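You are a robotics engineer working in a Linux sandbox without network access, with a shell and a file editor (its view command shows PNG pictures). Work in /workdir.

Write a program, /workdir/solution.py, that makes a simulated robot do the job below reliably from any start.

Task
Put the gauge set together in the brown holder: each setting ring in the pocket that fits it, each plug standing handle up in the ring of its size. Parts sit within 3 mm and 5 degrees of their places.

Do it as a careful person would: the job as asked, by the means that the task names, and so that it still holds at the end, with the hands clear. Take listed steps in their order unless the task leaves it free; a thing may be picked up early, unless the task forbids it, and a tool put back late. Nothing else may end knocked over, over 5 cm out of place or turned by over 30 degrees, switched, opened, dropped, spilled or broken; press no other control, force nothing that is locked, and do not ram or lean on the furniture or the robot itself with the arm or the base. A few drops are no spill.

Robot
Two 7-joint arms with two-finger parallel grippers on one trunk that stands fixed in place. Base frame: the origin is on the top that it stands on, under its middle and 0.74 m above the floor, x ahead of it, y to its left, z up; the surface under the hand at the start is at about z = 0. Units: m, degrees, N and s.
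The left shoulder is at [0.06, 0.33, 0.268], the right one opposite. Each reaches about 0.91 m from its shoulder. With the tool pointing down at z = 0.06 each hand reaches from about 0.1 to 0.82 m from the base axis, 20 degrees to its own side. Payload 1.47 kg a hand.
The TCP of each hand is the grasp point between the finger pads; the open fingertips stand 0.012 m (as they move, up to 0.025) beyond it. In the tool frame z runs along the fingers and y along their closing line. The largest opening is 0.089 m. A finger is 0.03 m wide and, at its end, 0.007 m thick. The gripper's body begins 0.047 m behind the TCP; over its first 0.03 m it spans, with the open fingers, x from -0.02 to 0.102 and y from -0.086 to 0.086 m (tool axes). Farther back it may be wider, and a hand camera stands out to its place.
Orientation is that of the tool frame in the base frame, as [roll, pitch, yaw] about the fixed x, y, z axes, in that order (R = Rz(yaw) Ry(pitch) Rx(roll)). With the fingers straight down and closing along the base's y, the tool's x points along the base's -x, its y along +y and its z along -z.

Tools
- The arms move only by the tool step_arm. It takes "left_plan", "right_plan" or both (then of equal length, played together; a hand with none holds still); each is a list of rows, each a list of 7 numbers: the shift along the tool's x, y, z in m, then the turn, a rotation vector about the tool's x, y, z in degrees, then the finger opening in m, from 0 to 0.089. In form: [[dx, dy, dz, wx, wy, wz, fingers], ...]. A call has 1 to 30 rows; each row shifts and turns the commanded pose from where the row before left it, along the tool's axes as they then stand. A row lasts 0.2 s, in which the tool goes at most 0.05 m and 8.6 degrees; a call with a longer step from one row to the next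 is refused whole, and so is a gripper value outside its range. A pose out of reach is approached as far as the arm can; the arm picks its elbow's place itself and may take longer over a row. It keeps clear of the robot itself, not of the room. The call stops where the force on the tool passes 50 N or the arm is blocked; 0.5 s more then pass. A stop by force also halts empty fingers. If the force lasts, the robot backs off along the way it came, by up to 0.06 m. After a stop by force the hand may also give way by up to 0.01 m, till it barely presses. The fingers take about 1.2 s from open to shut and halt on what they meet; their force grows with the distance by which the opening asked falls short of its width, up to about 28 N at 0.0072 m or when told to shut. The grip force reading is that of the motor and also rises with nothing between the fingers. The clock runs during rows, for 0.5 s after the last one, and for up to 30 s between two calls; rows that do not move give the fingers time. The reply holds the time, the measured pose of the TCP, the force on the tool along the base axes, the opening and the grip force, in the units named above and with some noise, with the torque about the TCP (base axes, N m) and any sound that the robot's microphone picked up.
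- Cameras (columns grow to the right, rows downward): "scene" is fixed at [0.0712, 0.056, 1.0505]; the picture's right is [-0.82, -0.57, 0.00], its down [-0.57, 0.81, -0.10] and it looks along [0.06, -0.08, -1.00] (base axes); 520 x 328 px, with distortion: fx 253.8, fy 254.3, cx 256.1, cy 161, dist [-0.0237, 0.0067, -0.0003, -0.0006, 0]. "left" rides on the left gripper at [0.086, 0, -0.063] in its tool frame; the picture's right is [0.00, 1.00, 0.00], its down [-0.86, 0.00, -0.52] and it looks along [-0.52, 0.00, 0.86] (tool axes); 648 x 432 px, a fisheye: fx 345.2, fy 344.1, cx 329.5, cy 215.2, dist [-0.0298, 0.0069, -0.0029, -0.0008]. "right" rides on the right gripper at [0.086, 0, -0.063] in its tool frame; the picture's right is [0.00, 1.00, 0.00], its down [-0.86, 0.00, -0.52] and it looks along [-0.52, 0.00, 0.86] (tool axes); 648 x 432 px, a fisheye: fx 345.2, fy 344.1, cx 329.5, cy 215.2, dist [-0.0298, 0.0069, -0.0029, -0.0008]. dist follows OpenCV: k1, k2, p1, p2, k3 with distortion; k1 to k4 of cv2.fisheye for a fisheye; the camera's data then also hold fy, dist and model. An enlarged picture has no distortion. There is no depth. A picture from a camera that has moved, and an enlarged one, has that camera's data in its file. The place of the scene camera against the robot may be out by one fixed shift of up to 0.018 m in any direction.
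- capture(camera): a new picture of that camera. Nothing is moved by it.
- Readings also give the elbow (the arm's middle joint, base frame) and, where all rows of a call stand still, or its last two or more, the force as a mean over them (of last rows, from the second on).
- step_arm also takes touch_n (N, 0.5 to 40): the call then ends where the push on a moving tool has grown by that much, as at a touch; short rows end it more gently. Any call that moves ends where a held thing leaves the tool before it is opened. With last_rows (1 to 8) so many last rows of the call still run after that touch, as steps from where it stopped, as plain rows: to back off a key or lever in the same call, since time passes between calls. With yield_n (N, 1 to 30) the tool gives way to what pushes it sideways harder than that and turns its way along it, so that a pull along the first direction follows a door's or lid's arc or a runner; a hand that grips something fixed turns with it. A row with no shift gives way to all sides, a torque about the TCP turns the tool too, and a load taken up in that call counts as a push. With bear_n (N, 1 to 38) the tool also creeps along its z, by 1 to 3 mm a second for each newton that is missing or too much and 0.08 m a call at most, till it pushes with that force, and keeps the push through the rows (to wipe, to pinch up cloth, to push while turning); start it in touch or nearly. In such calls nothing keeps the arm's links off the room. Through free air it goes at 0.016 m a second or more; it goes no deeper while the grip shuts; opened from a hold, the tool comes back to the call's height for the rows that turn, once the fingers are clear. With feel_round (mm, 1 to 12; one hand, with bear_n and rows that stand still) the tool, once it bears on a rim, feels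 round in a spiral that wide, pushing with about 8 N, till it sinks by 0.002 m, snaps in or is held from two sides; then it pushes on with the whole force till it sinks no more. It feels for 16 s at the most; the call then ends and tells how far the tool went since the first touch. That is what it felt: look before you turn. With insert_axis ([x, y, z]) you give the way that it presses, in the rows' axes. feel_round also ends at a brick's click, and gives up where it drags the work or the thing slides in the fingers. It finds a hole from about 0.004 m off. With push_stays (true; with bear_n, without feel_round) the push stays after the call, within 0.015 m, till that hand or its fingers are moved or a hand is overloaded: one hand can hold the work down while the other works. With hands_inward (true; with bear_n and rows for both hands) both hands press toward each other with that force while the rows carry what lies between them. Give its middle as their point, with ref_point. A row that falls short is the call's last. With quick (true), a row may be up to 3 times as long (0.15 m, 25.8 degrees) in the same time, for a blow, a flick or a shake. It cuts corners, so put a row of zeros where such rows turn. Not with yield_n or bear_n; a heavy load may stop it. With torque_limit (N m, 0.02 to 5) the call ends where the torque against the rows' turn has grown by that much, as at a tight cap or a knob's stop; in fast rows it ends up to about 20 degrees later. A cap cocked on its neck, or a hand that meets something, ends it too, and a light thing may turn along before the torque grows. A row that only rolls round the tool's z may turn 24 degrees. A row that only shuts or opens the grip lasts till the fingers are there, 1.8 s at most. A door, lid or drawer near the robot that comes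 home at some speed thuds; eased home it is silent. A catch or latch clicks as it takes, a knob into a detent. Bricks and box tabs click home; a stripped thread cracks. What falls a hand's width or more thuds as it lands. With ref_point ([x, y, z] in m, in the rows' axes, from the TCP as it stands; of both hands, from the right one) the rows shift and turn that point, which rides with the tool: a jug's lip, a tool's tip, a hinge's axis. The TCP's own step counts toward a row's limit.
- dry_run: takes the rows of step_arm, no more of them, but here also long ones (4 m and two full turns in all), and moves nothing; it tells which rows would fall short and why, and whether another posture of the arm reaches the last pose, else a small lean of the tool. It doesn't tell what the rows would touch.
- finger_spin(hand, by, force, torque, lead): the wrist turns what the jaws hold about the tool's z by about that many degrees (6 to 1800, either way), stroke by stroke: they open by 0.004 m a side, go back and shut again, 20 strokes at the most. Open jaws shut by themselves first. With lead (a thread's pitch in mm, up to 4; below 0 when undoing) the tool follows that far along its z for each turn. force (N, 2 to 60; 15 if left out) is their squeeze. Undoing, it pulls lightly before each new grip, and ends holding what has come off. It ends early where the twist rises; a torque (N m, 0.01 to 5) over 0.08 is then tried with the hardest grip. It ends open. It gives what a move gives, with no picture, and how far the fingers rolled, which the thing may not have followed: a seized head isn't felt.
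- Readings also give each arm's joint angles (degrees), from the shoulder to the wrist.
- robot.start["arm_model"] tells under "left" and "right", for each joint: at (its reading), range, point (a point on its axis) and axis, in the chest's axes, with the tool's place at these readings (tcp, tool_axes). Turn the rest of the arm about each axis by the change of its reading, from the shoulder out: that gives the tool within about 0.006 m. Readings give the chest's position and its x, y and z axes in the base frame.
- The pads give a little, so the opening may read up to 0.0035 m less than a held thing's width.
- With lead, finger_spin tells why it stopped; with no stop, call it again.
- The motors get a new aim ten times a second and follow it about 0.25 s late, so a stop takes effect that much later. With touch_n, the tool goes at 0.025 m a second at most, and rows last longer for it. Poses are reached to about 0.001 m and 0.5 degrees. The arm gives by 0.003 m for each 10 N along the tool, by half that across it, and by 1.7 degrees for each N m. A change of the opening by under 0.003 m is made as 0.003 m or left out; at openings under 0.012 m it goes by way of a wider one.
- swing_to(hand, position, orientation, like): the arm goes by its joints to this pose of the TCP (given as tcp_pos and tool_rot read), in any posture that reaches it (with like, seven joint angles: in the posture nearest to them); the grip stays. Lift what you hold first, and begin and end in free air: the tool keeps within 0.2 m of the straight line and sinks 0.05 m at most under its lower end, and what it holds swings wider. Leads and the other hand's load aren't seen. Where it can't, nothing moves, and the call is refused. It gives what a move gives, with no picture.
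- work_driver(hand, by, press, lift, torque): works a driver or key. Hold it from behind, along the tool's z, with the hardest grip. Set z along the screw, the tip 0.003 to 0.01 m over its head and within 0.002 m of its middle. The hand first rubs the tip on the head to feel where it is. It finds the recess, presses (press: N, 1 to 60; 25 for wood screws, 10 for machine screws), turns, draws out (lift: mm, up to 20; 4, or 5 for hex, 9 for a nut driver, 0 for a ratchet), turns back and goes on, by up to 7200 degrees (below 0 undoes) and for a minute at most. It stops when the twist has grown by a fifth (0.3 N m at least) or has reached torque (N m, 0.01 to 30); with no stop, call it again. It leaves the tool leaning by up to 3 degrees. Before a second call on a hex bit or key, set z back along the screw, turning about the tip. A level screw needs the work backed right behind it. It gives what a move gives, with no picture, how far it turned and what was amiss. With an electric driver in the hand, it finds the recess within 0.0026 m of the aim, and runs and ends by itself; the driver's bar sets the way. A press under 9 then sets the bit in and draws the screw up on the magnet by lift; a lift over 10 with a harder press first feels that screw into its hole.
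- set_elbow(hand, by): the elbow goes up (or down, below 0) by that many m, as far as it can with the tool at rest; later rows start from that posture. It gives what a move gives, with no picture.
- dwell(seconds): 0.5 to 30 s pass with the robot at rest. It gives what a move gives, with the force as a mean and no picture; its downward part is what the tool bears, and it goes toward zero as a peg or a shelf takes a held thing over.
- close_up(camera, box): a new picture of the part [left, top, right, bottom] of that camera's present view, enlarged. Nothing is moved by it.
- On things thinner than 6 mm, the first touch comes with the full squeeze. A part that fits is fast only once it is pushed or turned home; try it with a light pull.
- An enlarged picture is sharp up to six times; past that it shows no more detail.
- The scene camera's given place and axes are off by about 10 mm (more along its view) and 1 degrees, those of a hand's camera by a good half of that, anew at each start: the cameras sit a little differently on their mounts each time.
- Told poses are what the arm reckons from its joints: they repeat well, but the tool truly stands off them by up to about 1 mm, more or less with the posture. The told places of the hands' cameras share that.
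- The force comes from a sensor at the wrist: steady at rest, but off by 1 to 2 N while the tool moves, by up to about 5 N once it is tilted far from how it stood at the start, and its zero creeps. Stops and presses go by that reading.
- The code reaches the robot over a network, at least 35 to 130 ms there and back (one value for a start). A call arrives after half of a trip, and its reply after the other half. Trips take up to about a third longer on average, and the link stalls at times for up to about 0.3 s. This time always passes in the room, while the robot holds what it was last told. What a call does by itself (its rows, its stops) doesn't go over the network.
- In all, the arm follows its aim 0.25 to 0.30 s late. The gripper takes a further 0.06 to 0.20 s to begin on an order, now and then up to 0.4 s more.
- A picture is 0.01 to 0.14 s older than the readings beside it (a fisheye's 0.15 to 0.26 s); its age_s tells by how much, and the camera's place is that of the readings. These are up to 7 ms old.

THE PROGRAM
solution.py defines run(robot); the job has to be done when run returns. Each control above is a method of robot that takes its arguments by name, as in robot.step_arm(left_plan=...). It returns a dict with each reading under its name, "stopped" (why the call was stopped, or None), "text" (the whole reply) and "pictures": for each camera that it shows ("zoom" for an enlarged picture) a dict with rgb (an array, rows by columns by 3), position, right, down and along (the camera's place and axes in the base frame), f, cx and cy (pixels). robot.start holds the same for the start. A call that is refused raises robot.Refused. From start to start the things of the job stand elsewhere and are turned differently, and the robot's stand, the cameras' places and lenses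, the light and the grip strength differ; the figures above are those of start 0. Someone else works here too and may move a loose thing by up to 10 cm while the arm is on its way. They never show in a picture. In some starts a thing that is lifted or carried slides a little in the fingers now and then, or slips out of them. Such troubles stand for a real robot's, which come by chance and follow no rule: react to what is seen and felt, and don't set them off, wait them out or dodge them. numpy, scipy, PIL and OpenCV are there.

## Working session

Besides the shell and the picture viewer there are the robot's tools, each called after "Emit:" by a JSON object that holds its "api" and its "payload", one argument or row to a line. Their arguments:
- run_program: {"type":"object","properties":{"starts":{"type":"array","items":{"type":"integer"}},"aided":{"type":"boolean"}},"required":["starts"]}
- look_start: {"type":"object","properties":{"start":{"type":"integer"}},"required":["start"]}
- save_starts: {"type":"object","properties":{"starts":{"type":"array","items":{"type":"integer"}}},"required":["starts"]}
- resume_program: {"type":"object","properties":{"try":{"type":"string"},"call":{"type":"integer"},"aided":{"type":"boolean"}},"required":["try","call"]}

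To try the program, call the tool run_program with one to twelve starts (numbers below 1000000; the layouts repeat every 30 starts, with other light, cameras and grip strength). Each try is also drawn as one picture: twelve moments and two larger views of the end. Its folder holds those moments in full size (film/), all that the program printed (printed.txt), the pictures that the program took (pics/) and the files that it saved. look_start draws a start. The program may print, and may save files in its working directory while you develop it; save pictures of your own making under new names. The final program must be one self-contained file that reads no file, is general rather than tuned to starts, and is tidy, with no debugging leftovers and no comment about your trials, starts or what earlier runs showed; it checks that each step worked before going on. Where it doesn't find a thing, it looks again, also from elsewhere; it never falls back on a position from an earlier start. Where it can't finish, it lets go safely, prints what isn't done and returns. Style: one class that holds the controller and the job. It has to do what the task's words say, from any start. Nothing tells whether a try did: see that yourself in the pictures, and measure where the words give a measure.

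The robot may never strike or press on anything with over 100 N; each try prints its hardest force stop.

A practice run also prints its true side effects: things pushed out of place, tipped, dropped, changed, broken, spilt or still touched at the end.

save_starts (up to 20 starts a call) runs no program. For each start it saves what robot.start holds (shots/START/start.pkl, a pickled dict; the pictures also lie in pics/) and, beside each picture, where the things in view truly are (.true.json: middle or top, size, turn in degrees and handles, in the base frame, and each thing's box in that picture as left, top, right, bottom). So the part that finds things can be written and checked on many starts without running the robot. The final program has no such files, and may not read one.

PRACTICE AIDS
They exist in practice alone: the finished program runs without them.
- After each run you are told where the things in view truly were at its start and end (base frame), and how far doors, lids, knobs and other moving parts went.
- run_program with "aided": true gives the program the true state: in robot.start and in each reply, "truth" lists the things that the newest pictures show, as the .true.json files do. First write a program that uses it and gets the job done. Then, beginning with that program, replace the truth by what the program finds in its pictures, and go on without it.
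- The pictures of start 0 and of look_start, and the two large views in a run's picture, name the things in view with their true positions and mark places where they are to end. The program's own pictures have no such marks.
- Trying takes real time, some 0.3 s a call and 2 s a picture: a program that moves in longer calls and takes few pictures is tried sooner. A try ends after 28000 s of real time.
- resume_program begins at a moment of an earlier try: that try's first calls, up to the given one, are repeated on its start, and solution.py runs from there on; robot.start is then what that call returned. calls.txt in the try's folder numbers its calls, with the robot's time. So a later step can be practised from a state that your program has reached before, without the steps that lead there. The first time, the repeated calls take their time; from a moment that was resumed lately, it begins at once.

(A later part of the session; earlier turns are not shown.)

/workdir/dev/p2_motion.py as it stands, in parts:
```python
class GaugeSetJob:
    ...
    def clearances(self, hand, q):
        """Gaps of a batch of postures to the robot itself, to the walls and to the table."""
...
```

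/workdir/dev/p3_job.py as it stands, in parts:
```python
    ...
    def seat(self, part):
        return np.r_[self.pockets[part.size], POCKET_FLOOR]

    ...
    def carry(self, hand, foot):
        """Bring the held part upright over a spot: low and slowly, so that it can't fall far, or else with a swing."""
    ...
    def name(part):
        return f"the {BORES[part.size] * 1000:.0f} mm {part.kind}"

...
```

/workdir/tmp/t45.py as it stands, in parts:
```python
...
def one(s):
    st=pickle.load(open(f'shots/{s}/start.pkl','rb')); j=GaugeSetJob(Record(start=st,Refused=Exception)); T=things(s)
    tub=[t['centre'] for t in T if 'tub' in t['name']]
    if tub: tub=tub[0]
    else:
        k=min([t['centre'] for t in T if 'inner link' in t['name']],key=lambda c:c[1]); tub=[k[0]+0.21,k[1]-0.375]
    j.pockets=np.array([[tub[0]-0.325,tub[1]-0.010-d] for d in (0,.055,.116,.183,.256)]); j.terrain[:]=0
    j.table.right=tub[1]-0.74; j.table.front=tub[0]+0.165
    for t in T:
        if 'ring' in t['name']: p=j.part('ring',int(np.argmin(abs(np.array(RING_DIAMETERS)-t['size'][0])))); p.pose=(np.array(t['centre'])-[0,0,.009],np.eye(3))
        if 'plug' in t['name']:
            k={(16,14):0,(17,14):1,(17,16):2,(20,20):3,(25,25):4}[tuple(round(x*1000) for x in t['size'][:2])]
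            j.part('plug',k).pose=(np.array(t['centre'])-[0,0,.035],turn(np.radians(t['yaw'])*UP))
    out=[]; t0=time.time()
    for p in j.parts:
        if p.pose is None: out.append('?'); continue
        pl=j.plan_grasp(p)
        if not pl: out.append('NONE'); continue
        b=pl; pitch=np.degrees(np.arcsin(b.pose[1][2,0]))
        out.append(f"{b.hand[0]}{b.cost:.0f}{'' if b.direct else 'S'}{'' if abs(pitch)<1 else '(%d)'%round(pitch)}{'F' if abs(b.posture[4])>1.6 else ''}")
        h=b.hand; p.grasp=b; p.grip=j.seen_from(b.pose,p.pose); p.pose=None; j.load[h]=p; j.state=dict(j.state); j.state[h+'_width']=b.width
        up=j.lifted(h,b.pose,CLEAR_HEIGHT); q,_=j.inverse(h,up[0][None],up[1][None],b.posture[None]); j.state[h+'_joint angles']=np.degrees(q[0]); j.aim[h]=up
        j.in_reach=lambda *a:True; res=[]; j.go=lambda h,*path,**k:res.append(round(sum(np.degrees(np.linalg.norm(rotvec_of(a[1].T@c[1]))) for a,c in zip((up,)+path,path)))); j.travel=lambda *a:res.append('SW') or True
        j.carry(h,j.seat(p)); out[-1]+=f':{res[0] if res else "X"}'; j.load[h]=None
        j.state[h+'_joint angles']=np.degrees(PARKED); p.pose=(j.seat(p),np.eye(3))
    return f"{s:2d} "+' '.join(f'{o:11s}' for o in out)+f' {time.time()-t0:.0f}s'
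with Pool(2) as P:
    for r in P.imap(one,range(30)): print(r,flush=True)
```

```bash
cd /workdir; python3 - <<'EOF'
s=open('tmp/t45.py').read()
s=s.replace("        j.carry(h,j.seat(p));","""        log=[]; pc=j.posture_cost
        def spy(hh,q):
            c=pc(hh,q)
            if len(q)==1: log.append((c[0],q[0]))
            elif len(q)==2: log.append(('lim',c))
            return c
        j.posture_cost=spy; j.carry(h,j.seat(p)); del j.posture_cost
        if res[0]=='SW':
            print(s,j.name(p),np.round(up[0],2),np.round(np.degrees(q[0])),flush=True)
            k=[i for i,l in enumerate(log) if l[0]=='lim']
            for a,b2 in list(zip(k,k[1:]+[len(log)]))[:4:2]: print('    ',np.round(log[a][1],1),[round(l[0],1) for l in log[a+1:b2]],np.round(np.degrees(log[b2-1][1])),np.round(np.ravel(j.clearances(h,log[b2-1][1][None]))*1000) if b2-1>a else '',flush=True)
       """).replace("for r in P.imap(one,range(30)): print(r,flush=True)","P.map(one,[3,4,10,14,20,26],1)")
open('tmp/t46.py','w').write(s)
EOF
timeout 570 python3 tmp/t46.py 2>&1 | tail -32 | sed 's/np.float64//g; s/  */ /g' | cut -c1-200
```

```text
3 the 8 mm ring [0.12 0.21 0.13] [ 104. -34. -27. 162. 161. -50. -117.]
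 [2.6 1.8] [(1.7), (2.0), (2.7), (3.2), (3.2), (5.8)] [174. -9. -99. 133. 168. -46. -37.] [ 90. 182. 82.]
 [2.6 1.7] [(1.7), (2.1), (2.8), (3.2), (3.2), (5.8)] [174. -9. -99. 133. 168. -46. -26.] [ 85. 182. 82.]
4 the 20 mm ring [0.08 0.14 0.13] [104. -17. -15. 152. 174. -44. 19.]
 [3.1 1.9] [(3.2), (4.2)] [165. -4. -83. 136. 174. -45. 11.] [ 38. 261. 80.]
 [3.1 1.9] [(3.2), (4.2)] [165. -4. -83. 136. 174. -45. 7.] [ 39. 261. 80.]
3 the 25 mm ring [0.35 0.09 0.12] [ 30. -9. 10. 145. 2. 44. -37.]
 [0. 0.] [(0.0), (0.0), (0.0), (0.0), (0.0), (0.0), (0.1), (4.0)] [ 56. 30. 27. 97. -16. 56. -16.] [ 2. 264. 79.]
 [0. 0.] [(0.0), (0.0), (0.0), (0.0), (0.0), (0.0), (0.1), (4.0)] [ 56. 30. 26. 97. -15. 56. -2.] [ 2. 264. 79.]
4 the 25 mm plug [ 0.12 -0.5 0.16] [-23. -28. -34. 151. 161. -54. -56.]
 [1.9 1.9] [(2.7), (11.3)] [-14. -36. -22. 158. 164. -57. -60.] [ -7. 187. 115.]
 [1.9 1.8] [(2.7), (11.0)] [-15. -36. -22. 158. 165. -56. -57.] [ -7. 191. 115.]
14 the 16 mm ring [0.23 0.32 0.13] [ 62. -29. -42. 156. 155. -49. -19.]
 [2. 1.6] [(1.8), (1.8), (2.9), (4.9), (5.2)] [ 170. -17. -109. 127. 159. -49. -5.] [158. 231. 81.]
 [2. 1.7] [(1.8), (1.7), (2.8), (4.9), (5.2)] [ 169. -17. -109. 127. 158. -49. -14.] [159. 230. 81.]
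10 the 25 mm ring [ 0.31 -0.09 0.12] [ 51. 11. 8. 122. -2. 47. -30.]
 [0. 0.] [(0.0), (0.0), (0.0), (0.0), (0.0), (0.0), (0.0), (4.1)] [ 66. 28. 15. 98. -9. 55. -21.] [ 2. 268. 79.]
 [0. 0.1] [(0.0), (0.0), (0.0), (0.0), (0.0), (0.0), (0.0), (4.1)] [ 83. 27. -5. 98. 3. 55. 137.] [ 2. 275. 79.]
10 the 12 mm plug [ 0.18 -0.53 0.16] [-54. -47. -6. 166. -5. 61. -28.]
 [0. 0.] [(0.2), (0.9), (4.3)] [-21. -93. 10. 179. 10. 94. -37.] [ 8. 280. 115.]
 [0. 0.] [(0.2), (1.0), (3.7)] [-22. -93. 11. 179. 11. 95. -33.] [ 11. 279. 115.]
10 the 25 mm plug [ 0.43 -0.45 0.16] [ 21. 22. -49. 109. -161. -58. 62.]
 [1.7 1.9] [(1.7), (3.2), (4.6), (3.9), (4.2), (4.6), (5.2)] [ 130. 48. -136. 158. -146. -65. 84.] [ 25. 340. 115.]
 [1.7 1.9] [(1.8), (3.2), (4.5), (3.9), (4.2), (4.6), (5.0)] [ 132. 47. -137. 158. -146. -64. 72.] [ 20. 339. 115.]
20 the 20 mm ring [0.02 0.1 0.13] [ 124. -48. -27. 170. -24. 57. -136.]
 [0.9 0. ] [(4.3)] [ 119. -40. -28. 166. -23. 53. -125.] [ 3. 192. 80.]
 [0.9 0. ] [(4.8)] [ 119. -40. -28. 166. -22. 53. -123.] [ 2. 194. 80.]
26 the 25 mm plug [ 0.14 -0.45 0.16] [-47. -56. 0. 168. -5. 82. -20.]
 [0. 0.] [(1.0), (6.9)] [-32. -70. 9. 173. 3. 91. -22.] [ -3. 190. 115.]
 [0. 0.] [(1.2), (8.1)] [-31. -71. 9. 173. 2. 91. -25.] [ -5. 190. 115.]
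```

```bash
cd /workdir && cat mk.sh && wc -l dev/*.py solution.py && cat dev/p1_head.py
```

```text
#!/bin/sh
cd /workdir; cat dev/p1_head.py dev/p1b_vision.py dev/p2_motion.py dev/p3_job.py $1 > solution.py; python3 -c "import ast;ast.parse(open('solution.py').read())"; wc -l solution.py
    38 dev/base.py
    50 dev/collect.py
    19 dev/drop.py
     9 dev/ed.py
    44 dev/kin0.py
    34 dev/lib.py
   201 dev/p1_head.py
   294 dev/p1b_vision.py
   497 dev/p2_motion.py
   551 dev/p3_job.py
    28 dev/probe1.py
    23 dev/probe2.py
    86 dev/trace.py
    45 dev/vis0.py
  1629 solution.py
  3548 total
"""Assemble the gauge set: every ring into its pocket, every plug into its ring.

The hand cameras survey the table and are calibrated on the holder's pockets. Each part is
then measured from close by, picked up, measured again in the fingers, felt into its place
and checked there. Lengths are in metres and angles in radians unless stated otherwise.
"""
from types import SimpleNamespace as Record

import cv2
import numpy as np
from scipy import ndimage
from scipy.optimize import least_squares, linear_sum_assignment
from scipy.spatial.transform import Rotation

HANDS = ("right", "left")
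OTHER = {"left": "right", "right": "left"}
SIDE = {"left": 1.0, "right": -1.0}
UP = np.array([0.0, 0.0, 1.0])

# The gauge set, smallest size first. A part's pose is the middle of its foot and its axes.
BORES = (0.008, 0.012, 0.016, 0.020, 0.025)
RING_DIAMETERS = (0.032, 0.038, 0.044, 0.050, 0.056)
SIZES = range(len(BORES))
RING_HEIGHT = 0.018
RING_CHAMFER = 0.0008
PLUG_HEIGHT = 0.070
PLUG_SHOULDER = 0.0247
PLUG_BAND = (0.0305, 0.0355)
HANDLE_FLATS = (0.0140, 0.0144, 0.0149, 0.0154, 0.0160)
HANDLE_CHAMFER = 0.001
HEAD_CHAMFER = 0.0008
HANDLE_SPINS = np.radians([0, 15, 30, 45])
HOLDER_TOP = 0.018
POCKET_RADII = np.array(RING_DIAMETERS) / 2 + 0.0005
POCKET_FLOOR = 0.012
STAND_FLOOR = 0.008
STAND_TOP = 0.024

MIDDLE = {"ring": RING_HEIGHT, "plug": 0.05}   # height of the middle of the edges that are measured
TO_BAND = MIDDLE["plug"] - np.mean(PLUG_BAND)
EDGE_RISE = {"steel": 0.08, "light": 0.12, "green": 0.08, "table": 0.06}
BLOOM = 0.8             # pixels by which bright areas spread in a picture
PAD_GIVE = 0.0006       # how much of a held handle's width the finger pads hide
LEVEL_SLACK = np.array([0.01, 0.01, 1e-4, 1e-4, 1e-4])
UPRIGHT_SLACK = np.array([0.01, 0.01, 0.006, 0.001, 0.001])
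LYING_SLACK = np.array([0.01, 0.0004, 0.01, 0.015, 0.1])
FREE_SLACK = np.array([0.01, 0.01, 0.006, 0.15, 0.15])
HELD_SLACK = np.array([0.002, 0.002, 0.0005, 0.002, 0.002])
SLID_SLACK = np.array([0.004, 0.002, 0.004, 0.01, 0.1])

TRIES = 14              # for each part
OPEN = 0.089
RELEASE = 0.012         # how far the fingers open to let go
DETOUR_COST = 25        # of setting a part down on the way, for another grasp
# Ways to fit the fingers round a part: room to open beyond its width, shift along the pads, cost.
APPROACHES = ((0.026, 0.0, 0), (0.013, 0.0, 2), (0.013, 0.008, 4), (0.013, -0.008, 4))
# Pitches of the tool against an upright part that a grasp may have, each with its cost.
PITCHES = {"ring": ((0, 0), (-15, 5), (15, 5)),
           "plug": ((0, 0), (-15, 2), (15, 3), (-30, 4), (30, 7), (45, 12)),
           "lying": ((-45, 0), (-55, 1), (75, 4), (89, 5)),
           "shifted": ((0, 6), (-15, 8), (15, 8), (-30, 12))}
CLEAR_HEIGHT = 0.095    # higher than everything on the table
SWING_HEIGHT = 0.14     # lowest point of hand and load where a joint move begins or ends
CLUTTER_HEIGHT = 0.06   # assumed wherever the bare table has not been seen
PARKED = np.radians([0, -32, 0, 105, 0, 107, 0])

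# Table map: cell centres, indexed [x, y].
CELL = 0.005
MAP_X = np.arange(-0.15, 0.9, CELL)
MAP_Y = np.arange(-1.0, 0.9, CELL)

# Spheres [x, y, z, radius] that stand for the hand in clearance checks, in tool axes.
HAND_SPHERES = np.array([
    [0, 0.03, 0.005, 0.027], [0, -0.03, 0.005, 0.027], [0, 0.048, -0.04, 0.029],
    [0, -0.048, -0.04, 0.029], [0, 0.03, -0.09, 0.026], [0, -0.03, -0.09, 0.026],
    [0.086, 0, -0.065, 0.012], [0, 0, -0.15, 0.048], [0, 0, -0.2, 0.048], [0, 0, -0.25, 0.04]])
# Capsules (end, end, radius) that stand for the camera mast.
MAST = (((0, 0, 0), (0, 0, 0.05), 0.048), ((0, 0, 0.11), (0.04, 0, 0.11), 0.008),
        ((0, 0, 0.12), (-0.08, 0, 0.8), 0.018))


def unit(v):
    return v / np.linalg.norm(v, axis=-1, keepdims=True)


def turn(rotvec):
    return Rotation.from_rotvec(rotvec).as_matrix()


def rotvec_of(matrix):
    return Rotation.from_matrix(matrix).as_rotvec()


def align(a, b):
    """Smallest rotation that takes the unit vector a to the unit vector b."""
    axis = np.cross(a, b)
    sine = np.linalg.norm(axis, axis=-1, keepdims=True)
    return turn(axis / (sine + 1e-12) * np.arctan2(sine, np.sum(a * b, axis=-1, keepdims=True)))


def tilt_of(axes):
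    """Angle in degrees between a part's axis and the vertical."""
    return np.degrees(np.arccos(np.clip(axes[2, 2], -1, 1)))


def yaw_of(direction):
    return np.degrees(np.arctan2(direction[1], direction[0]))


def wrist_turn(posture):
    """0 for a posture with the wrist the usual way round, 1 or -1 with the wrist flipped."""
    return round(posture[4] / np.pi)


def tool_axes(yaw, pitch=0.0):
    """Fingers down and camera towards -x, pitched (camera up) and yawed, both in degrees."""
    return Rotation.from_euler("ZY", [yaw, pitch], degrees=True).as_matrix() * [-1, 1, -1]


def fingertip(opening):
    """How far the fingertips stand beyond the TCP; their linkage pushes them out as they shut."""
    return np.sqrt(0.055 ** 2 - (opening / 2 - 0.009) ** 2) - 0.030


def segment_distance(points, a, b):
    span = b - a
    share = np.sum((points - a) * span, axis=-1) / (np.sum(span * span, axis=-1) + 1e-12)
    return np.linalg.norm(points - a - np.clip(share, 0, 1)[..., None] * span, axis=-1)


def circle(count, start=0.0):
    angles = start + np.linspace(0, 2 * np.pi, count, endpoint=False)
    return np.stack([np.cos(angles), np.sin(angles), np.zeros(count)], axis=1)


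def project(view, points):
    """Pixels at which a view shows points of the base frame."""
    q = (points - view.origin) @ view.axes
    off_axis = np.hypot(q[..., 0], q[..., 1]) + 1e-12
    angle = np.arctan2(off_axis, q[..., 2])
    if view.dist is None:
        radius = np.tan(np.minimum(angle, 1.5))
    else:
        radius = angle * np.polyval(view.dist, np.minimum(angle, 1.3) ** 2)
    return q[..., :2] * (radius / off_axis)[..., None] * view.focal + view.centre


def rays(view, pixels):
    """Unit directions of pixels, in the camera's own axes."""
    q = (np.asarray(pixels, float) - view.centre) / view.focal
    radius = np.linalg.norm(q, axis=-1, keepdims=True) + 1e-12
    angle = np.arctan(radius)
    if view.dist is not None:
        for _ in range(8):
            angle = radius / np.polyval(view.dist, angle ** 2)
    return np.concatenate([q * np.sin(angle) / radius, np.cos(angle)], axis=-1)


def meet_level(view, directions, height):
    """Points where rays of a view meet a horizontal plane."""
    d = directions @ view.axes.T
    return view.origin + d * ((height - view.origin[2]) / np.minimum(d[..., 2], -1e-6))[..., None]


def sample(image, pixels):
    """Values of a float image at pixels; nan outside it."""
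    flat = pixels.reshape(-1, 2)
    values = ndimage.map_coordinates(image, [flat[:, 1], flat[:, 0]], order=1, cval=np.nan)
    return values.reshape(pixels.shape[:-1])


def feature(view, name):
    """A single-channel image of the view that brings out one material; nan behind the fingers."""
    if name not in view.features:
        r, g, b = cv2.split(cv2.GaussianBlur(view.rgb.astype(np.float32), (0, 0), 0.7))
        least, most = np.minimum(np.minimum(r, g), b), np.maximum(np.maximum(r, g), b)
        image = {
            "steel": lambda: np.log(least + 12) - 0.5 * np.log(most + 12),
            "light": lambda: np.log(g + 12),
            "green": lambda: (g - np.maximum(r, b)) / (g + 12),
            "felt": lambda: (1 - 2.5 * (g - b) / (most - least + 3)) * (r > 1.2 * np.maximum(g, b) + 3),
            "table": lambda: (np.minimum(g, b) - r) / (np.maximum(g, b) + 12),
        }[name]()
        view.features[name] = np.where(view.hidden, np.nan, image).astype(np.float32)
    return view.features[name]


def level_grid(xs, ys, height):
    return np.stack(np.broadcast_arrays(xs[:, None], ys[None, :], height), axis=-1)


def find_steps(image, pixels, normals, reach):
    """Offset and size of the strongest rise of an image along each normal, within reach pixels."""
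    offsets = np.arange(-np.ceil(reach) - 3, np.ceil(reach) + 3.1, 0.5)
    profile = sample(image, pixels[:, None] + offsets[:, None] * normals[:, None])
    rise = np.nan_to_num(7 * ndimage.gaussian_filter1d(profile, 2.0, order=1, radius=5)[:, 5:-5])
    offsets = offsets[5:-5]
    best = np.clip((rise * (1 - 0.3 * (offsets / offsets[-1]) ** 2)).argmax(axis=1), 1, len(offsets) - 2)
    before, peak, after = (rise[np.arange(len(best)), best + k] for k in (-1, 0, 1))
    shift = np.clip(0.5 * (before - after) / np.minimum(before - 2 * peak + after, -1e-6), -1, 1)
    return offsets[best] + 0.5 * shift, np.where(np.isfinite(profile).all(axis=1), peak, np.nan)
```

```bash
cd /workdir && cat dev/p2_motion.py
```

```text
class GaugeSetJob:
    """Controller and job. A step that fails raises RuntimeError, and the job recovers from it."""

    def __init__(self, robot):
        self.robot = robot
        self.troubles = (RuntimeError, ValueError, robot.Refused)
        self.state = robot.start
        self.opening = dict.fromkeys(HANDS, OPEN)
        self.aim = {hand: self.pose(hand) for hand in HANDS}
        self.load = dict.fromkeys(HANDS)
        self.arms = {hand: self.arm_model(hand) for hand in HANDS}
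        self.mount = {hand: np.zeros(6) for hand in HANDS}
        self.camera = {}
        for hand in HANDS:
            view = self.make_view(hand, robot.start["pictures"][hand])
            position, axes = view.tool
            self.camera[hand] = Record(offset=(view.origin - position) @ axes,
                                       along=view.axes[:, 2] @ axes, wide=view)
        self.terrain = np.full((len(MAP_X), len(MAP_Y)), CLUTTER_HEIGHT)
        self.table = Record(front=0.66, right=-0.56, left=0.5)
        self.pockets = None
        self.parts = [Record(kind=kind, size=size, pose=None, last_seen=None, grasp=None, grip=None,
                             tries=0, plans=[], doubted=False, done=False)
                      for kind in ("ring", "plug") for size in SIZES]

    # Kinematics

    def pose(self, hand):
        axes = Rotation.from_euler("xyz", self.state[f"{hand}_tool_rot"], degrees=True)
        return np.array(self.state[f"{hand}_tcp_pos"], float), axes.as_matrix()

    def joints(self, hand):
        return np.radians(self.state[f"{hand}_joint angles"])

    def arm_model(self, hand):
        model = self.state["arm_model"][hand]
        chest = np.array(self.state["chest position"])
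        axes = unit(np.array(model["axis"]))
        low, high = np.radians(model["range"]).T
        return Record(at=np.radians(model["at"]), low=low, high=high, axes=axes,
                      points=chest + model["point"], tcp=chest + model["tcp"],
                      tool=np.array(model["tool_axes"]).T,
                      skew=np.array([np.cross(np.eye(3), axis) for axis in axes]))

    def forward(self, hand, q):
        """TCP, tool axes, joint points and joint axes for a batch of postures."""
        arm = self.arms[hand]
        rotation, shift = np.tile(np.eye(3), (len(q), 1, 1)), np.zeros((len(q), 3))
        points, axes = np.empty((2, len(q), 7, 3))
        for i, skew in enumerate(arm.skew):
            points[:, i] = rotation @ arm.points[i] + shift
            axes[:, i] = rotation @ arm.axes[i]
            angle = (q[:, i] - arm.at[i])[:, None, None]
            rotation = rotation @ (np.eye(3) + np.sin(angle) * skew + (1 - np.cos(angle)) * (skew @ skew))
            shift = points[:, i] - rotation @ arm.points[i]
        return rotation @ arm.tcp + shift, rotation @ arm.tool, points, axes

    def inverse(self, hand, positions, axes, seeds, steps=30):
        """Postures near the seeds that reach a batch of poses, and which of them do reach."""
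        arm, q = self.arms[hand], seeds
        for step in range(steps + 1):
            tcp, tool, points, joint_axes = self.forward(hand, q)
            error = np.hstack([positions - tcp, 0.25 * rotvec_of(axes @ tool.transpose(0, 2, 1))])
            miss = np.linalg.norm(error, axis=1)
            if step == steps or miss.max() < 3e-4:
                return q, miss < 1e-3
            jacobian = np.concatenate([np.cross(joint_axes, tcp[:, None] - points), 0.25 * joint_axes], 2)
            pull = (jacobian @ error[..., None])[..., 0]
            jacobian[((q < arm.low + 0.03) & (pull < 0)) | ((q > arm.high - 0.03) & (pull > 0))] = 0
            normal = jacobian.transpose(0, 2, 1) @ jacobian + 2e-4 * np.eye(6)
            change = (jacobian @ np.linalg.solve(normal, error[..., None]))[..., 0]
            change *= np.minimum(1, 0.4 / (np.abs(change).max(axis=1, keepdims=True) + 1e-9))
            q = np.clip(q + change, arm.low + 0.02, arm.high - 0.02)

    def clearances(self, hand, q):
        """Gaps of a batch of postures to the robot itself, to the walls and to the table."""
        tcp, tool, points, axes = self.forward(hand, q)
        shoulder, upper, elbow, wrist = (points[:, None, i] for i in (0, 2, 3, 4))
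        forearm = wrist + SIDE[hand] * axes[:, None, 4] * np.array([0, 0.08, 0.16])[:, None]
        centres = np.concatenate([tcp[:, None] + HAND_SPHERES[:, :3] @ tool.transpose(0, 2, 1), forearm], 1)
        radii = np.r_[HAND_SPHERES[:, 3], 0.055, 0.045, 0.045]
        housing = 0.04 * axes[:, None, 1]
        capsules = [(shoulder * [1, 1, 0], shoulder - 0.1 * UP, 0.074), (shoulder - 0.1 * UP, shoulder, 0.063),
                    (shoulder - housing, shoulder + housing, 0.053),
                    (shoulder, shoulder + 0.6 * (upper - shoulder), 0.05)]
        capsules += [(np.array(a), np.array(b), radius) for a, b, radius in MAST]
        capsules += self.parked_capsules(OTHER[hand])
        robot = np.min([segment_distance(centres, a, b) - radii - radius for a, b, radius in capsules], (0, 2))
        outline = np.concatenate([centres, elbow], axis=1)
        margin = np.r_[np.maximum(radii, 0.04), 0.075]
        return robot, (self.wall_gap(outline) - margin).min(axis=1), (outline[..., 2] - margin).min(axis=1)

    def parked_capsules(self, hand):
        """Capsules (end, end, radius) that stand for an arm in its parking posture."""
        tcp, _, points, _ = self.forward(hand, PARKED[None])
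        shoulder, upper, elbow, wrist = points[0, [0, 2, 3, 4]]
        inward = np.array([0, -SIDE[hand], 0])
        return [(shoulder * [1, 1, 0], shoulder, 0.075), (shoulder - 0.04 * inward, shoulder + 0.09 * inward, 0.065),
                (shoulder + 0.09 * inward, upper, 0.055), (elbow, wrist, 0.075), (wrist, tcp[0], 0.075)]

    def wall_gap(self, points):
        """Distance of points from the walls, and from the far left corner with its notice board."""
        x, y, table = points[..., 0], points[..., 1], self.table
        return np.min([table.front - x, y - table.right, np.maximum(table.left - y, table.front - 0.29 - x)], axis=0)

    def posture_cost(self, hand, q):
        """Low for postures with the elbow up, the joints off their ends and room all round."""
        arm = self.arms[hand]
        robot, walls, _ = self.clearances(hand, q)
        points = self.forward(hand, q)[2]
        elbow, wrist = points[:, 3] - points[:, 0], points[:, 4] - points[:, 0]
        swivel = np.sum(elbow * unit(np.cross(wrist, UP)), axis=1)
        slack = np.minimum(q - arm.low, arm.high - q) / np.radians([35, 20, 35, 12, 12, 20, 50])
        cost = (swivel / 0.14) ** 2 + 1.5 * (np.abs(q[:, 4]) > 1.6) + 2 * (np.abs(q[:, 2]) > 1.6)
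        cost += 2 * np.sum(np.clip(1 - slack, 0, 1) ** 2, axis=1)
        cost += 3 * np.clip(1 - q[:, 3] / 0.7, 0, 1) + 10 * np.clip(-elbow[:, 2] / 0.1, 0, None)
        cost += 5 * np.clip(1 - robot / 0.02, 0, None) ** 2 + 5 * np.clip(1 - walls / 0.04, 0, None) ** 2
        return np.where((robot > -0.012) & (walls > -0.01), cost, np.inf)

    def rank(self, hand, options, moving=True):
        """Options (pose, hover, cost) that the hand can take, cheapest first, each with its posture."""
        if not options:
            return []
        seeds = np.array([[swivel, -0.4, -swivel, 2.3, roll * np.sign(spin), -1.1 if roll else 1.1, spin]
                          for swivel in (0, 0.5, -0.5, 1.1, -1.1) for spin in (-1.8, 1.8)
                          for roll in (0, 2.8, -2.8)])
        index = np.repeat(np.arange(len(options)), len(seeds))
        positions, axes = (np.array([option.pose[k] for option in options])[index] for k in (0, 1))
        hovers = np.array([option.hover for option in options])[index]
        q = np.tile(seeds, (len(options), 1))
        reach = positions - self.arms[hand].points[0]
        q[:, 0] -= SIDE[hand] * np.arctan2(reach[:, 1], reach[:, 0])
        q, reached = self.inverse(hand, positions, axes, q)
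        if not reached.any():
            return []
        q, index = q[reached], index[reached]
        above, reached = self.inverse(hand, hovers[reached], axes[reached], q, steps=12)
        cost = np.maximum(self.posture_cost(hand, q), self.posture_cost(hand, above))
        cost += np.array([option.cost for option in options])[index]
        if moving:
            cost += 0.15 * np.linalg.norm(above - self.joints(hand), axis=1)
        ranked = {}
        for i in np.argsort(cost):
            family = (index[i], wrist_turn(above[i]))
            if reached[i] and np.isfinite(cost[i]) and family not in ranked:
                ranked[family] = Record(**{**vars(options[index[i]]), "hand": hand,
                                           "cost": cost[i], "posture": above[i]})
        return list(ranked.values())

    # Motion

    def rows(self, hand, poses, step=0.04, degrees=8.0):
        """Plan rows that take the commanded pose through the given poses in straight lines."""
        rows, (position, axes) = [], self.aim[hand]
        for goal, goal_axes in poses:
            rotvec = rotvec_of(axes.T @ goal_axes)
            count = int(max(np.linalg.norm(goal - position) / step, np.degrees(np.linalg.norm(rotvec)) / degrees)) + 1
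            for i in range(count):
                shift = (goal - position) @ axes @ turn(rotvec * i / count)
                rows.append((np.r_[shift, np.degrees(rotvec)] / count).tolist() + [self.opening[hand]])
            position, axes = goal, goal_axes
        return rows

    def still(self, hand, count=1):
        return [[0.0] * 6 + [self.opening[hand]]] * count

    def take_reply(self, hand, reply, aim):
        """Store the readings; the aim stands for the commanded pose while the tool is close to it."""
        self.state = reply
        position, axes = self.pose(hand)
        near = np.linalg.norm(aim[0] - position) < 0.002
        aligned = np.linalg.norm(rotvec_of(aim[1].T @ axes)) < 0.015
        self.aim[hand] = (aim[0] if near else position, aim[1] if aligned else axes)
        return reply["stopped"]

    def move(self, hand, *poses, step=0.04, **options):
        """Go through the poses; returns why the hand was stopped, or None."""
        rows = self.rows(hand, poses, step) + ([] if options else self.still(hand))
        for first in range(0, len(rows), 30):
            reply = self.robot.step_arm(**{f"{hand}_plan": rows[first:first + 30]}, **options)
            if self.take_reply(hand, reply, poses[-1]):
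                return reply["stopped"]
        return None

    def go(self, hand, *poses, **options):
        """A move through free air, which has to arrive."""
        stopped = self.move(hand, *poses, **options)
        if stopped or np.linalg.norm(self.pose(hand)[0] - poses[-1][0]) > 0.006:
            raise RuntimeError(f"the {hand} hand did not arrive: {stopped or 'out of reach'}")

    def set_fingers(self, hand, opening):
        self.opening[hand] = float(np.clip(opening, 0, OPEN))
        reply = self.robot.step_arm(**{f"{hand}_plan": self.still(hand, 2)})
        self.take_reply(hand, reply, self.aim[hand])
        return reply[f"{hand}_width"]

    def dry_run(self, hand, poses, step=0.06, degrees=25.0):
        rows = self.rows(hand, poses, step, degrees)
        if len(rows) > 30:
            return self.dry_run(hand, poses, step * 1.5, degrees * 1.5)
        return self.robot.dry_run(**{f"{hand}_plan": rows})["text"]

    def in_reach(self, hand, *poses):
        return "fall short" not in self.dry_run(hand, poses)

    def lowest_point(self, hand, axes):
        """How far the hand and its load reach below the TCP at an orientation."""
        points = self.hand_points(self.state[f"{hand}_width"])
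        if self.load[hand]:
            points = np.vstack([points, self.load[hand].grip[0]])
        return -(points @ axes[2]).min()

    def rise(self, hand, height):
        """Lift until the lowest point of hand and load is at a height; give way where the robot is in the way."""
        position, axes = self.aim[hand]
        lift = height + self.lowest_point(hand, axes) - position[2]
        if lift < 0.004:
            return
        away = [unit((position - self.arms[side].points[0]) * [1, 1, 0]) for side in HANDS]
        drifts = (np.zeros(3), -axes[:, 2] * [1, 1, 0], *away, np.array([1.0, 0, 0]))
        for straight, slope in ((min(lift, 0.03), 0.6), (0.0, 1.2)):
            for drift in drifts:
                path = [(position + straight * UP, axes), (position + lift * UP + (lift - straight) * slope * drift, axes)]
                if self.in_reach(hand, *path):
                    return self.go(hand, *path, step=0.025)
        raise RuntimeError(f"the {hand} hand found no way up")

    def swing(self, hand, pose, posture):
        orientation = Rotation.from_matrix(pose[1]).as_euler("xyz", degrees=True)
        try:
            reply = self.robot.swing_to(hand=hand, position=pose[0].tolist(), orientation=orientation.tolist(),
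                                        like=np.degrees(posture).tolist())
        except self.robot.Refused:
            return False
        if self.take_reply(hand, reply, pose):
            raise RuntimeError(f"the {hand} hand was stopped on its way: {reply['stopped']}")
        return True

    def swing_is_clear(self, hand, posture):
        """Whether turning the joints evenly to a posture keeps off the robot, the walls and the things."""
        robot, walls, table = self.clearances(hand, np.linspace(self.joints(hand), posture, 16))
        return (robot.min() > min(robot[0], robot[-1], 0.01) - 0.008
                and walls.min() > min(walls[0], walls[-1], 0.03) - 0.01
                and table.min() > min(table[0], table[-1]) - 0.025)

    def travel(self, hand, pose, posture):
        """Swing to a pose high over the table, by way of a raised arm if the direct way is not clear.

        A wrist that has to flip is nearly straightened on the way.
        """
        self.rise(hand, SWING_HEIGHT)
        flips = wrist_turn(posture) != wrist_turn(self.joints(hand))
        for roll, bend, spin in (self.joints(hand)[4:], posture[4:]):
            if self.swing_is_clear(hand, posture) and self.swing(hand, pose, posture):
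                return True
            raised = np.array([0.45, -0.4, 0, 2.35, roll, np.clip(bend, -0.35, 0.35), spin] if flips else
                              [0.45, -0.1, 0, 1.8, roll, bend, spin])
            tcp, tool = self.forward(hand, raised[None])[:2]
            self.swing(hand, (tcp[0], tool[0]), raised)
        return self.swing(hand, pose, posture)

    def visit(self, hand, options, tries=6):
        """Go to the hover point of the best option from which the hand gets on to its pose."""
        for option in self.rank(hand, options)[:tries]:
            if self.travel(hand, (option.hover, option.pose[1]), option.posture):
                if option.hover is option.pose[0]:
                    return True
                if self.in_reach(hand, option.pose):
                    self.go(hand, option.pose)
                    return True
        return False

    def park(self, hand):
        """Take the hand high up to its own side, out of the other one's way."""
        tcp, tool = self.forward(hand, PARKED[None])[:2]
        if np.linalg.norm(self.pose(hand)[0] - tcp[0]) > 0.02 and not self.travel(hand, (tcp[0], tool[0]), PARKED):
            raise RuntimeError(f"the {hand} hand found no way to its side")

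    def hand_points(self, opening):
        """Points on the outside of the fingers, gripper body, camera and wrist, in tool axes."""
        tip, half = fingertip(opening), opening / 2
        fingers = [[x, side * (half + y), tip - z] for x in (-0.015, 0, 0.015) for side in (-1, 1)
                   for y, z in ((0.001, 0), (0.008, 0), (0.016, 0.02), (0.03, 0.045))]
        body = [[x, y, -0.047] for x in (-0.02, 0.02) for y in (-0.07, -0.035, 0, 0.035, 0.07)]
        camera = [[x, y, z] for x in (0.07, 0.102) for y in (-0.02, 0.02) for z in (-0.047, -0.08)]
        wrist = [0.048 * circle(8) - z * UP for z in (0.1, 0.15, 0.2, 0.25)]
        return np.vstack([fingers, body, camera, *wrist])

    # Pictures

    def make_view(self, hand, picture):
        left, _, right = np.linalg.svd(np.array([picture[k] for k in ("right", "down", "along")]).T)
        fisheye = picture.get("model") == "fisheye"
        view = Record(hand=hand, rgb=picture["rgb"], features={}, tool=self.pose(hand),
                      told=(np.array(picture["position"], float), left @ right),
                      focal=np.array([picture["f"], picture.get("fy", picture["f"])]),
                      centre=np.array([picture["cx"], picture["cy"]]),
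                      dist=np.r_[np.array(picture["dist"])[::-1], 1] if fisheye else None)
        self.apply_mount(view, self.mount[hand])
        view.hidden = self.finger_mask(view) if fisheye else np.zeros(view.rgb.shape[:2], bool)
        return view

    @staticmethod
    def apply_mount(view, mount):
        """Correct the told camera pose by a shift and a turn in the camera's own axes."""
        view.origin = view.told[0] + view.told[1] @ mount[:3]
        view.axes = view.told[1] @ turn(mount[3:])

    def finger_mask(self, view):
        """Pixels of a whole picture that show the fingers or lie outside the lens's circle."""
        width = self.state[f"{view.hand}_width"]
        mask = (cv2.dilate(view.rgb.max(axis=2), np.ones((5, 5))) < 4).astype(np.uint8)
        for side in (-1, 1):
            corners = np.array([[x, side * (width / 2 + y), fingertip(width) - z] for x in (-0.02, 0.02)
                                for y, z in ((-0.006, -0.006), (0.016, -0.006), (-0.006, 0.08), (0.045, 0.07))])
            outline = project(view, view.tool[0] + corners @ view.tool[1].T)
            cv2.fillConvexPoly(mask, cv2.convexHull(outline.astype(np.int32)), 1)
        return cv2.dilate(mask, np.ones((9, 9))) > 0

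    def picture(self, hand):
        return self.make_view(hand, self.robot.capture(camera=hand)["pictures"][hand])

    def close_up(self, hand, points):
        """An enlarged picture that takes in the given points of the base frame."""
        wide = self.camera[hand].wide
        position, axes = self.pose(hand)
        self.apply_mount(wide, self.mount[hand])
        pixels = project(wide, wide.tool[0] + (points - position) @ axes @ wide.tool[1].T)
        size = np.array(wide.rgb.shape[1::-1])
        half = np.clip(np.ptp(pixels, axis=0).max() / 2 + 6, 54, size[1] / 2)
        middle = np.clip((pixels.min(axis=0) + pixels.max(axis=0)) / 2, half, size - half)
        box = np.r_[middle - half, middle + half].astype(int).tolist()
        return self.make_view(hand, self.robot.close_up(camera=hand, box=box)["pictures"]["zoom"])

    def aim_camera(self, hand, target, distance, yaws, pitch, costs=None):
        """Bring the camera to a distance from a point, looking at it, at one of the yaws."""
        camera, options = self.camera[hand], []
        for i, yaw in enumerate(yaws):
            axes = tool_axes(yaw, pitch)
            position = target - axes @ (camera.offset + distance * camera.along)
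            lift = SWING_HEIGHT + self.lowest_point(hand, axes) - position[2]
            options.append(Record(pose=(position, axes), hover=position + lift * UP if lift > 0 else position,
                                  cost=0 if costs is None else costs[i]))
        if not self.visit(hand, options, tries=4):
            return False
        self.set_fingers(hand, OPEN)
        return True

    # The table and the holder

    def overview(self, hand):
        """A whole picture, which also adds to the map."""
        view = self.picture(hand)
        self.chart(view)
        return view

    def chart(self, view):
        """Mark where a view shows the bare table. The walls are taken to stand at its edges."""
        grid = level_grid(MAP_X, MAP_Y, 0.0)
        steep = np.linalg.norm(grid[..., :2] - view.origin[:2], axis=-1) < 2 * view.origin[2]
        colour = np.nan_to_num(sample(feature(view, "table"), project(view, grid))) * steep
        if (colour > 0.2).any():
            self.terrain[colour > max(0.2, 0.5 * np.median(colour[colour > 0.2]))] = 0.0
        wide = ndimage.binary_opening(self.terrain == 0, np.ones((9, 9)))
        table = self.table
        table.front = np.max(MAP_X[wide.any(axis=1)] - 0.01, initial=table.front)
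        table.right = np.min(MAP_Y[wide.any(axis=0)] + 0.01, initial=table.right)
        far_strip = wide[np.abs(table.front - 0.16 - MAP_X) < 0.04]
        table.left = np.max(MAP_Y[far_strip.all(axis=0)] - 0.01, initial=table.left)

    def scan(self, hand, attempt=0):
        """Overlapping pictures of the hand's half of the table; each attempt looks from other places."""
        self.park(OTHER[hand])
        shift, yaw = ((0.0, 180), (0.05, 140), (-0.04, 220))[attempt % 3]
        views = []
        for y in (-0.06, -0.30, -0.54) if hand == "right" else (0.16, 0.34):
            for x, pitch in ((0.22, 3), (0.46, 36)):
                target = np.array([x + shift, max(y + shift, self.table.right + 0.18), 0.0])
                if self.aim_camera(hand, target, 0.40 - abs(shift), (yaw - 15, yaw, yaw + 15), pitch, (0.5, 0, 0.5)):
                    views.append(self.overview(hand))
        return views

    @staticmethod
    def felt_patches(view):
        """Middle and radius of each round patch of red felt in a view."""
        cell = 0.001
        xs, ys = (np.arange(c - 0.45, c + 0.45, cell) for c in view.origin[:2])
        felt = np.nan_to_num(sample(feature(view, "felt"), project(view, level_grid(xs, ys, HOLDER_TOP))))
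        mask = ndimage.binary_opening(ndimage.gaussian_filter(felt, 1.0) > 0.5, np.ones((5, 5)))
        patches = []
        for contour in cv2.findContours(mask.astype(np.uint8), cv2.RETR_EXTERNAL, cv2.CHAIN_APPROX_NONE)[0]:
            (j, i), radius = cv2.minEnclosingCircle(contour)
            if 0.012 < radius * cell < 0.035 and cv2.contourArea(contour) > 0.65 * np.pi * radius ** 2:
                patches.append(np.array([xs[0] + i * cell, ys[0] + j * cell, radius * cell]))
        return patches

    def find_pockets(self, views):
        """Rough middles of the pockets, smallest first; None unless the views show a row of all five."""
        patches = np.array([patch for view in views for patch in self.felt_patches(view)]).reshape(-1, 3)
        close = np.linalg.norm(patches[:, None, :2] - patches[:, :2], axis=-1) < 0.02
        pockets = [np.median(patches[close[i]], axis=0) for i in peaks(patches, close.sum(axis=1), 0, 0.035, 5)]
        if len(pockets) < len(BORES):
            return None
        pockets = np.array(sorted(pockets, key=lambda pocket: pocket[2]))
        gaps = np.linalg.norm(np.diff(pockets[:, :2], axis=0), axis=1) - POCKET_RADII[1:] - POCKET_RADII[:-1]
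        return pockets[:, :2] if np.abs(pockets[:, 2] - POCKET_RADII).max() < 0.005 and gaps.max() < 0.04 else None

    @staticmethod
    def pocket_rim(view, middle, radius, reach):
        """Rays to a pocket's rim near a guess, with the middle that they give; None if it isn't seen."""
        outward = circle(72)
        middle = np.r_[middle[:2], HOLDER_TOP]
        for reach in (reach, 0.0015):
            pixels = project(view, middle + radius * outward)
            normals = project(view, middle + (radius + reach) * outward) - pixels
            span = np.median(np.linalg.norm(normals, axis=1))
            offsets, rise = find_steps(feature(view, "light"), pixels, unit(normals), min(span, 30))
            seen = rise > 0.1
            if seen.mean() < 0.45:
                return None
            directions = rays(view, (pixels + offsets[:, None] * unit(normals))[seen])
            points = meet_level(view, directions, HOLDER_TOP)[:, :2]
            fit = least_squares(lambda c: np.linalg.norm(points - c[:2], axis=1) - c[2], np.r_[middle[:2], radius],
                                loss="cauchy", f_scale=0.0003, x_scale=0.001)
            middle[:2] = fit.x[:2]
        good = np.abs(fit.fun) < 0.0006
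        if good.sum() < 0.45 * len(outward) or abs(fit.x[2] - radius) > 0.003:
            return None
        return Record(rays=directions[good], middle=middle, share=good.sum() / len(outward))

    def calibrate(self, hand, views):
        """Add looks at the pockets from all round to the views; fit their places and the camera's mounting."""
        self.park(OTHER[hand])
        nearest = self.pockets[np.argsort(np.linalg.norm(self.pockets - [0.3, 0.2 * SIDE[hand]], axis=1))]
        wanted = len(views) + 5
        for yaw, pitch, which in ((0, 0, 1), (80, 25, 2), (180, -5, 0), (280, 25, 2), (330, 20, 0),
                                  (130, 0, 1), (230, 0, 2), (30, 10, 0), (180, 20, 1)):
            target = np.r_[nearest[which], HOLDER_TOP]
            if len(views) < wanted and self.aim_camera(hand, target, 0.21, (yaw - 20, yaw, yaw + 20), pitch, (0.3, 0, 0.3)):
                views.append(self.overview(hand))
        sightings = []
        for view in views:
            for patch in self.felt_patches(view):
                distance = np.linalg.norm(self.pockets - patch[:2], axis=1)
                size = distance.argmin()
                rim = self.pocket_rim(view, patch, POCKET_RADII[size], 0.005)
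                steep = np.linalg.norm(patch[:2] - view.origin[:2]) < 0.9 * view.origin[2]
                if distance[size] < 0.026 and steep and rim and rim.share > 0.75:
                    sightings.append(Record(view=view, size=size, rays=rim.rays[::2]))
        if len({id(sighting.view) for sighting in sightings}) < 4:
            raise RuntimeError(f"the {hand} camera sees too little of the holder")

        def residuals(x):
            pockets, errors = x[6:].reshape(-1, 2), []
            for sighting in sightings:
                self.apply_mount(sighting.view, x[:6])
                points = meet_level(sighting.view, sighting.rays, HOLDER_TOP)
                radii = np.linalg.norm(points[:, :2] - pockets[sighting.size], axis=1)
                errors.append((radii - radii.mean()) * 0.2 / np.linalg.norm(points - sighting.view.origin, axis=1))
            return np.concatenate(errors + [0.03 * x[:6], 0.01 * (pockets - self.pockets).ravel()])

        fit = least_squares(residuals, np.r_[np.zeros(6), self.pockets.ravel()],
                            loss="soft_l1", f_scale=0.0005, x_scale=0.01)
        if np.median(np.abs(fit.fun)) > 0.001:
            raise RuntimeError(f"the {hand} camera's pictures of the holder disagree")
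        self.mount[hand], self.pockets = fit.x[:6], fit.x[6:].reshape(-1, 2)
        for view in views:
            self.apply_mount(view, self.mount[hand])

    def heights(self, skip=None):
        """Map of the heights of all that stands on the table, but for one part."""
        off_holder = segment_distance(level_grid(MAP_X, MAP_Y, 0.0), *np.c_[self.pockets[[0, -1]], [0, 0]])
        heights = np.where(off_holder < 0.065, np.minimum(self.terrain, HOLDER_TOP), self.terrain)
        heights = ndimage.grey_opening(heights, 3)
        heights[off_holder < POCKET_RADII[-1] + 0.008] = HOLDER_TOP
        for part in self.parts:
            if part.pose is not None and part is not skip:
                inside = self.footprint(part, 0.002)
                heights[inside] = np.maximum(heights[inside], outline_of(part.kind, part.size, part.pose)[:, 2].max())
        return heights

    @staticmethod
    def footprint(part, margin):
        """Cells of the map within a margin of a part."""
        foot, axes = part.pose
        radius, height = (RING_DIAMETERS[part.size] / 2, RING_HEIGHT) if part.kind == "ring" else (0.011, PLUG_HEIGHT)
        ends = np.array([foot, foot + height * axes[:, 2]]) * [1, 1, 0]
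        return segment_distance(level_grid(MAP_X, MAP_Y, 0.0), *ends) < radius + margin

    @staticmethod
    def overlap(heights, points):
        """How far points reach below the heights of a map."""
        i = np.clip(np.rint((points[..., 0] - MAP_X[0]) / CELL).astype(int), 0, len(MAP_X) - 1)
        j = np.clip(np.rint((points[..., 1] - MAP_Y[0]) / CELL).astype(int), 0, len(MAP_Y) - 1)
        return heights[i, j] - points[..., 2]
```

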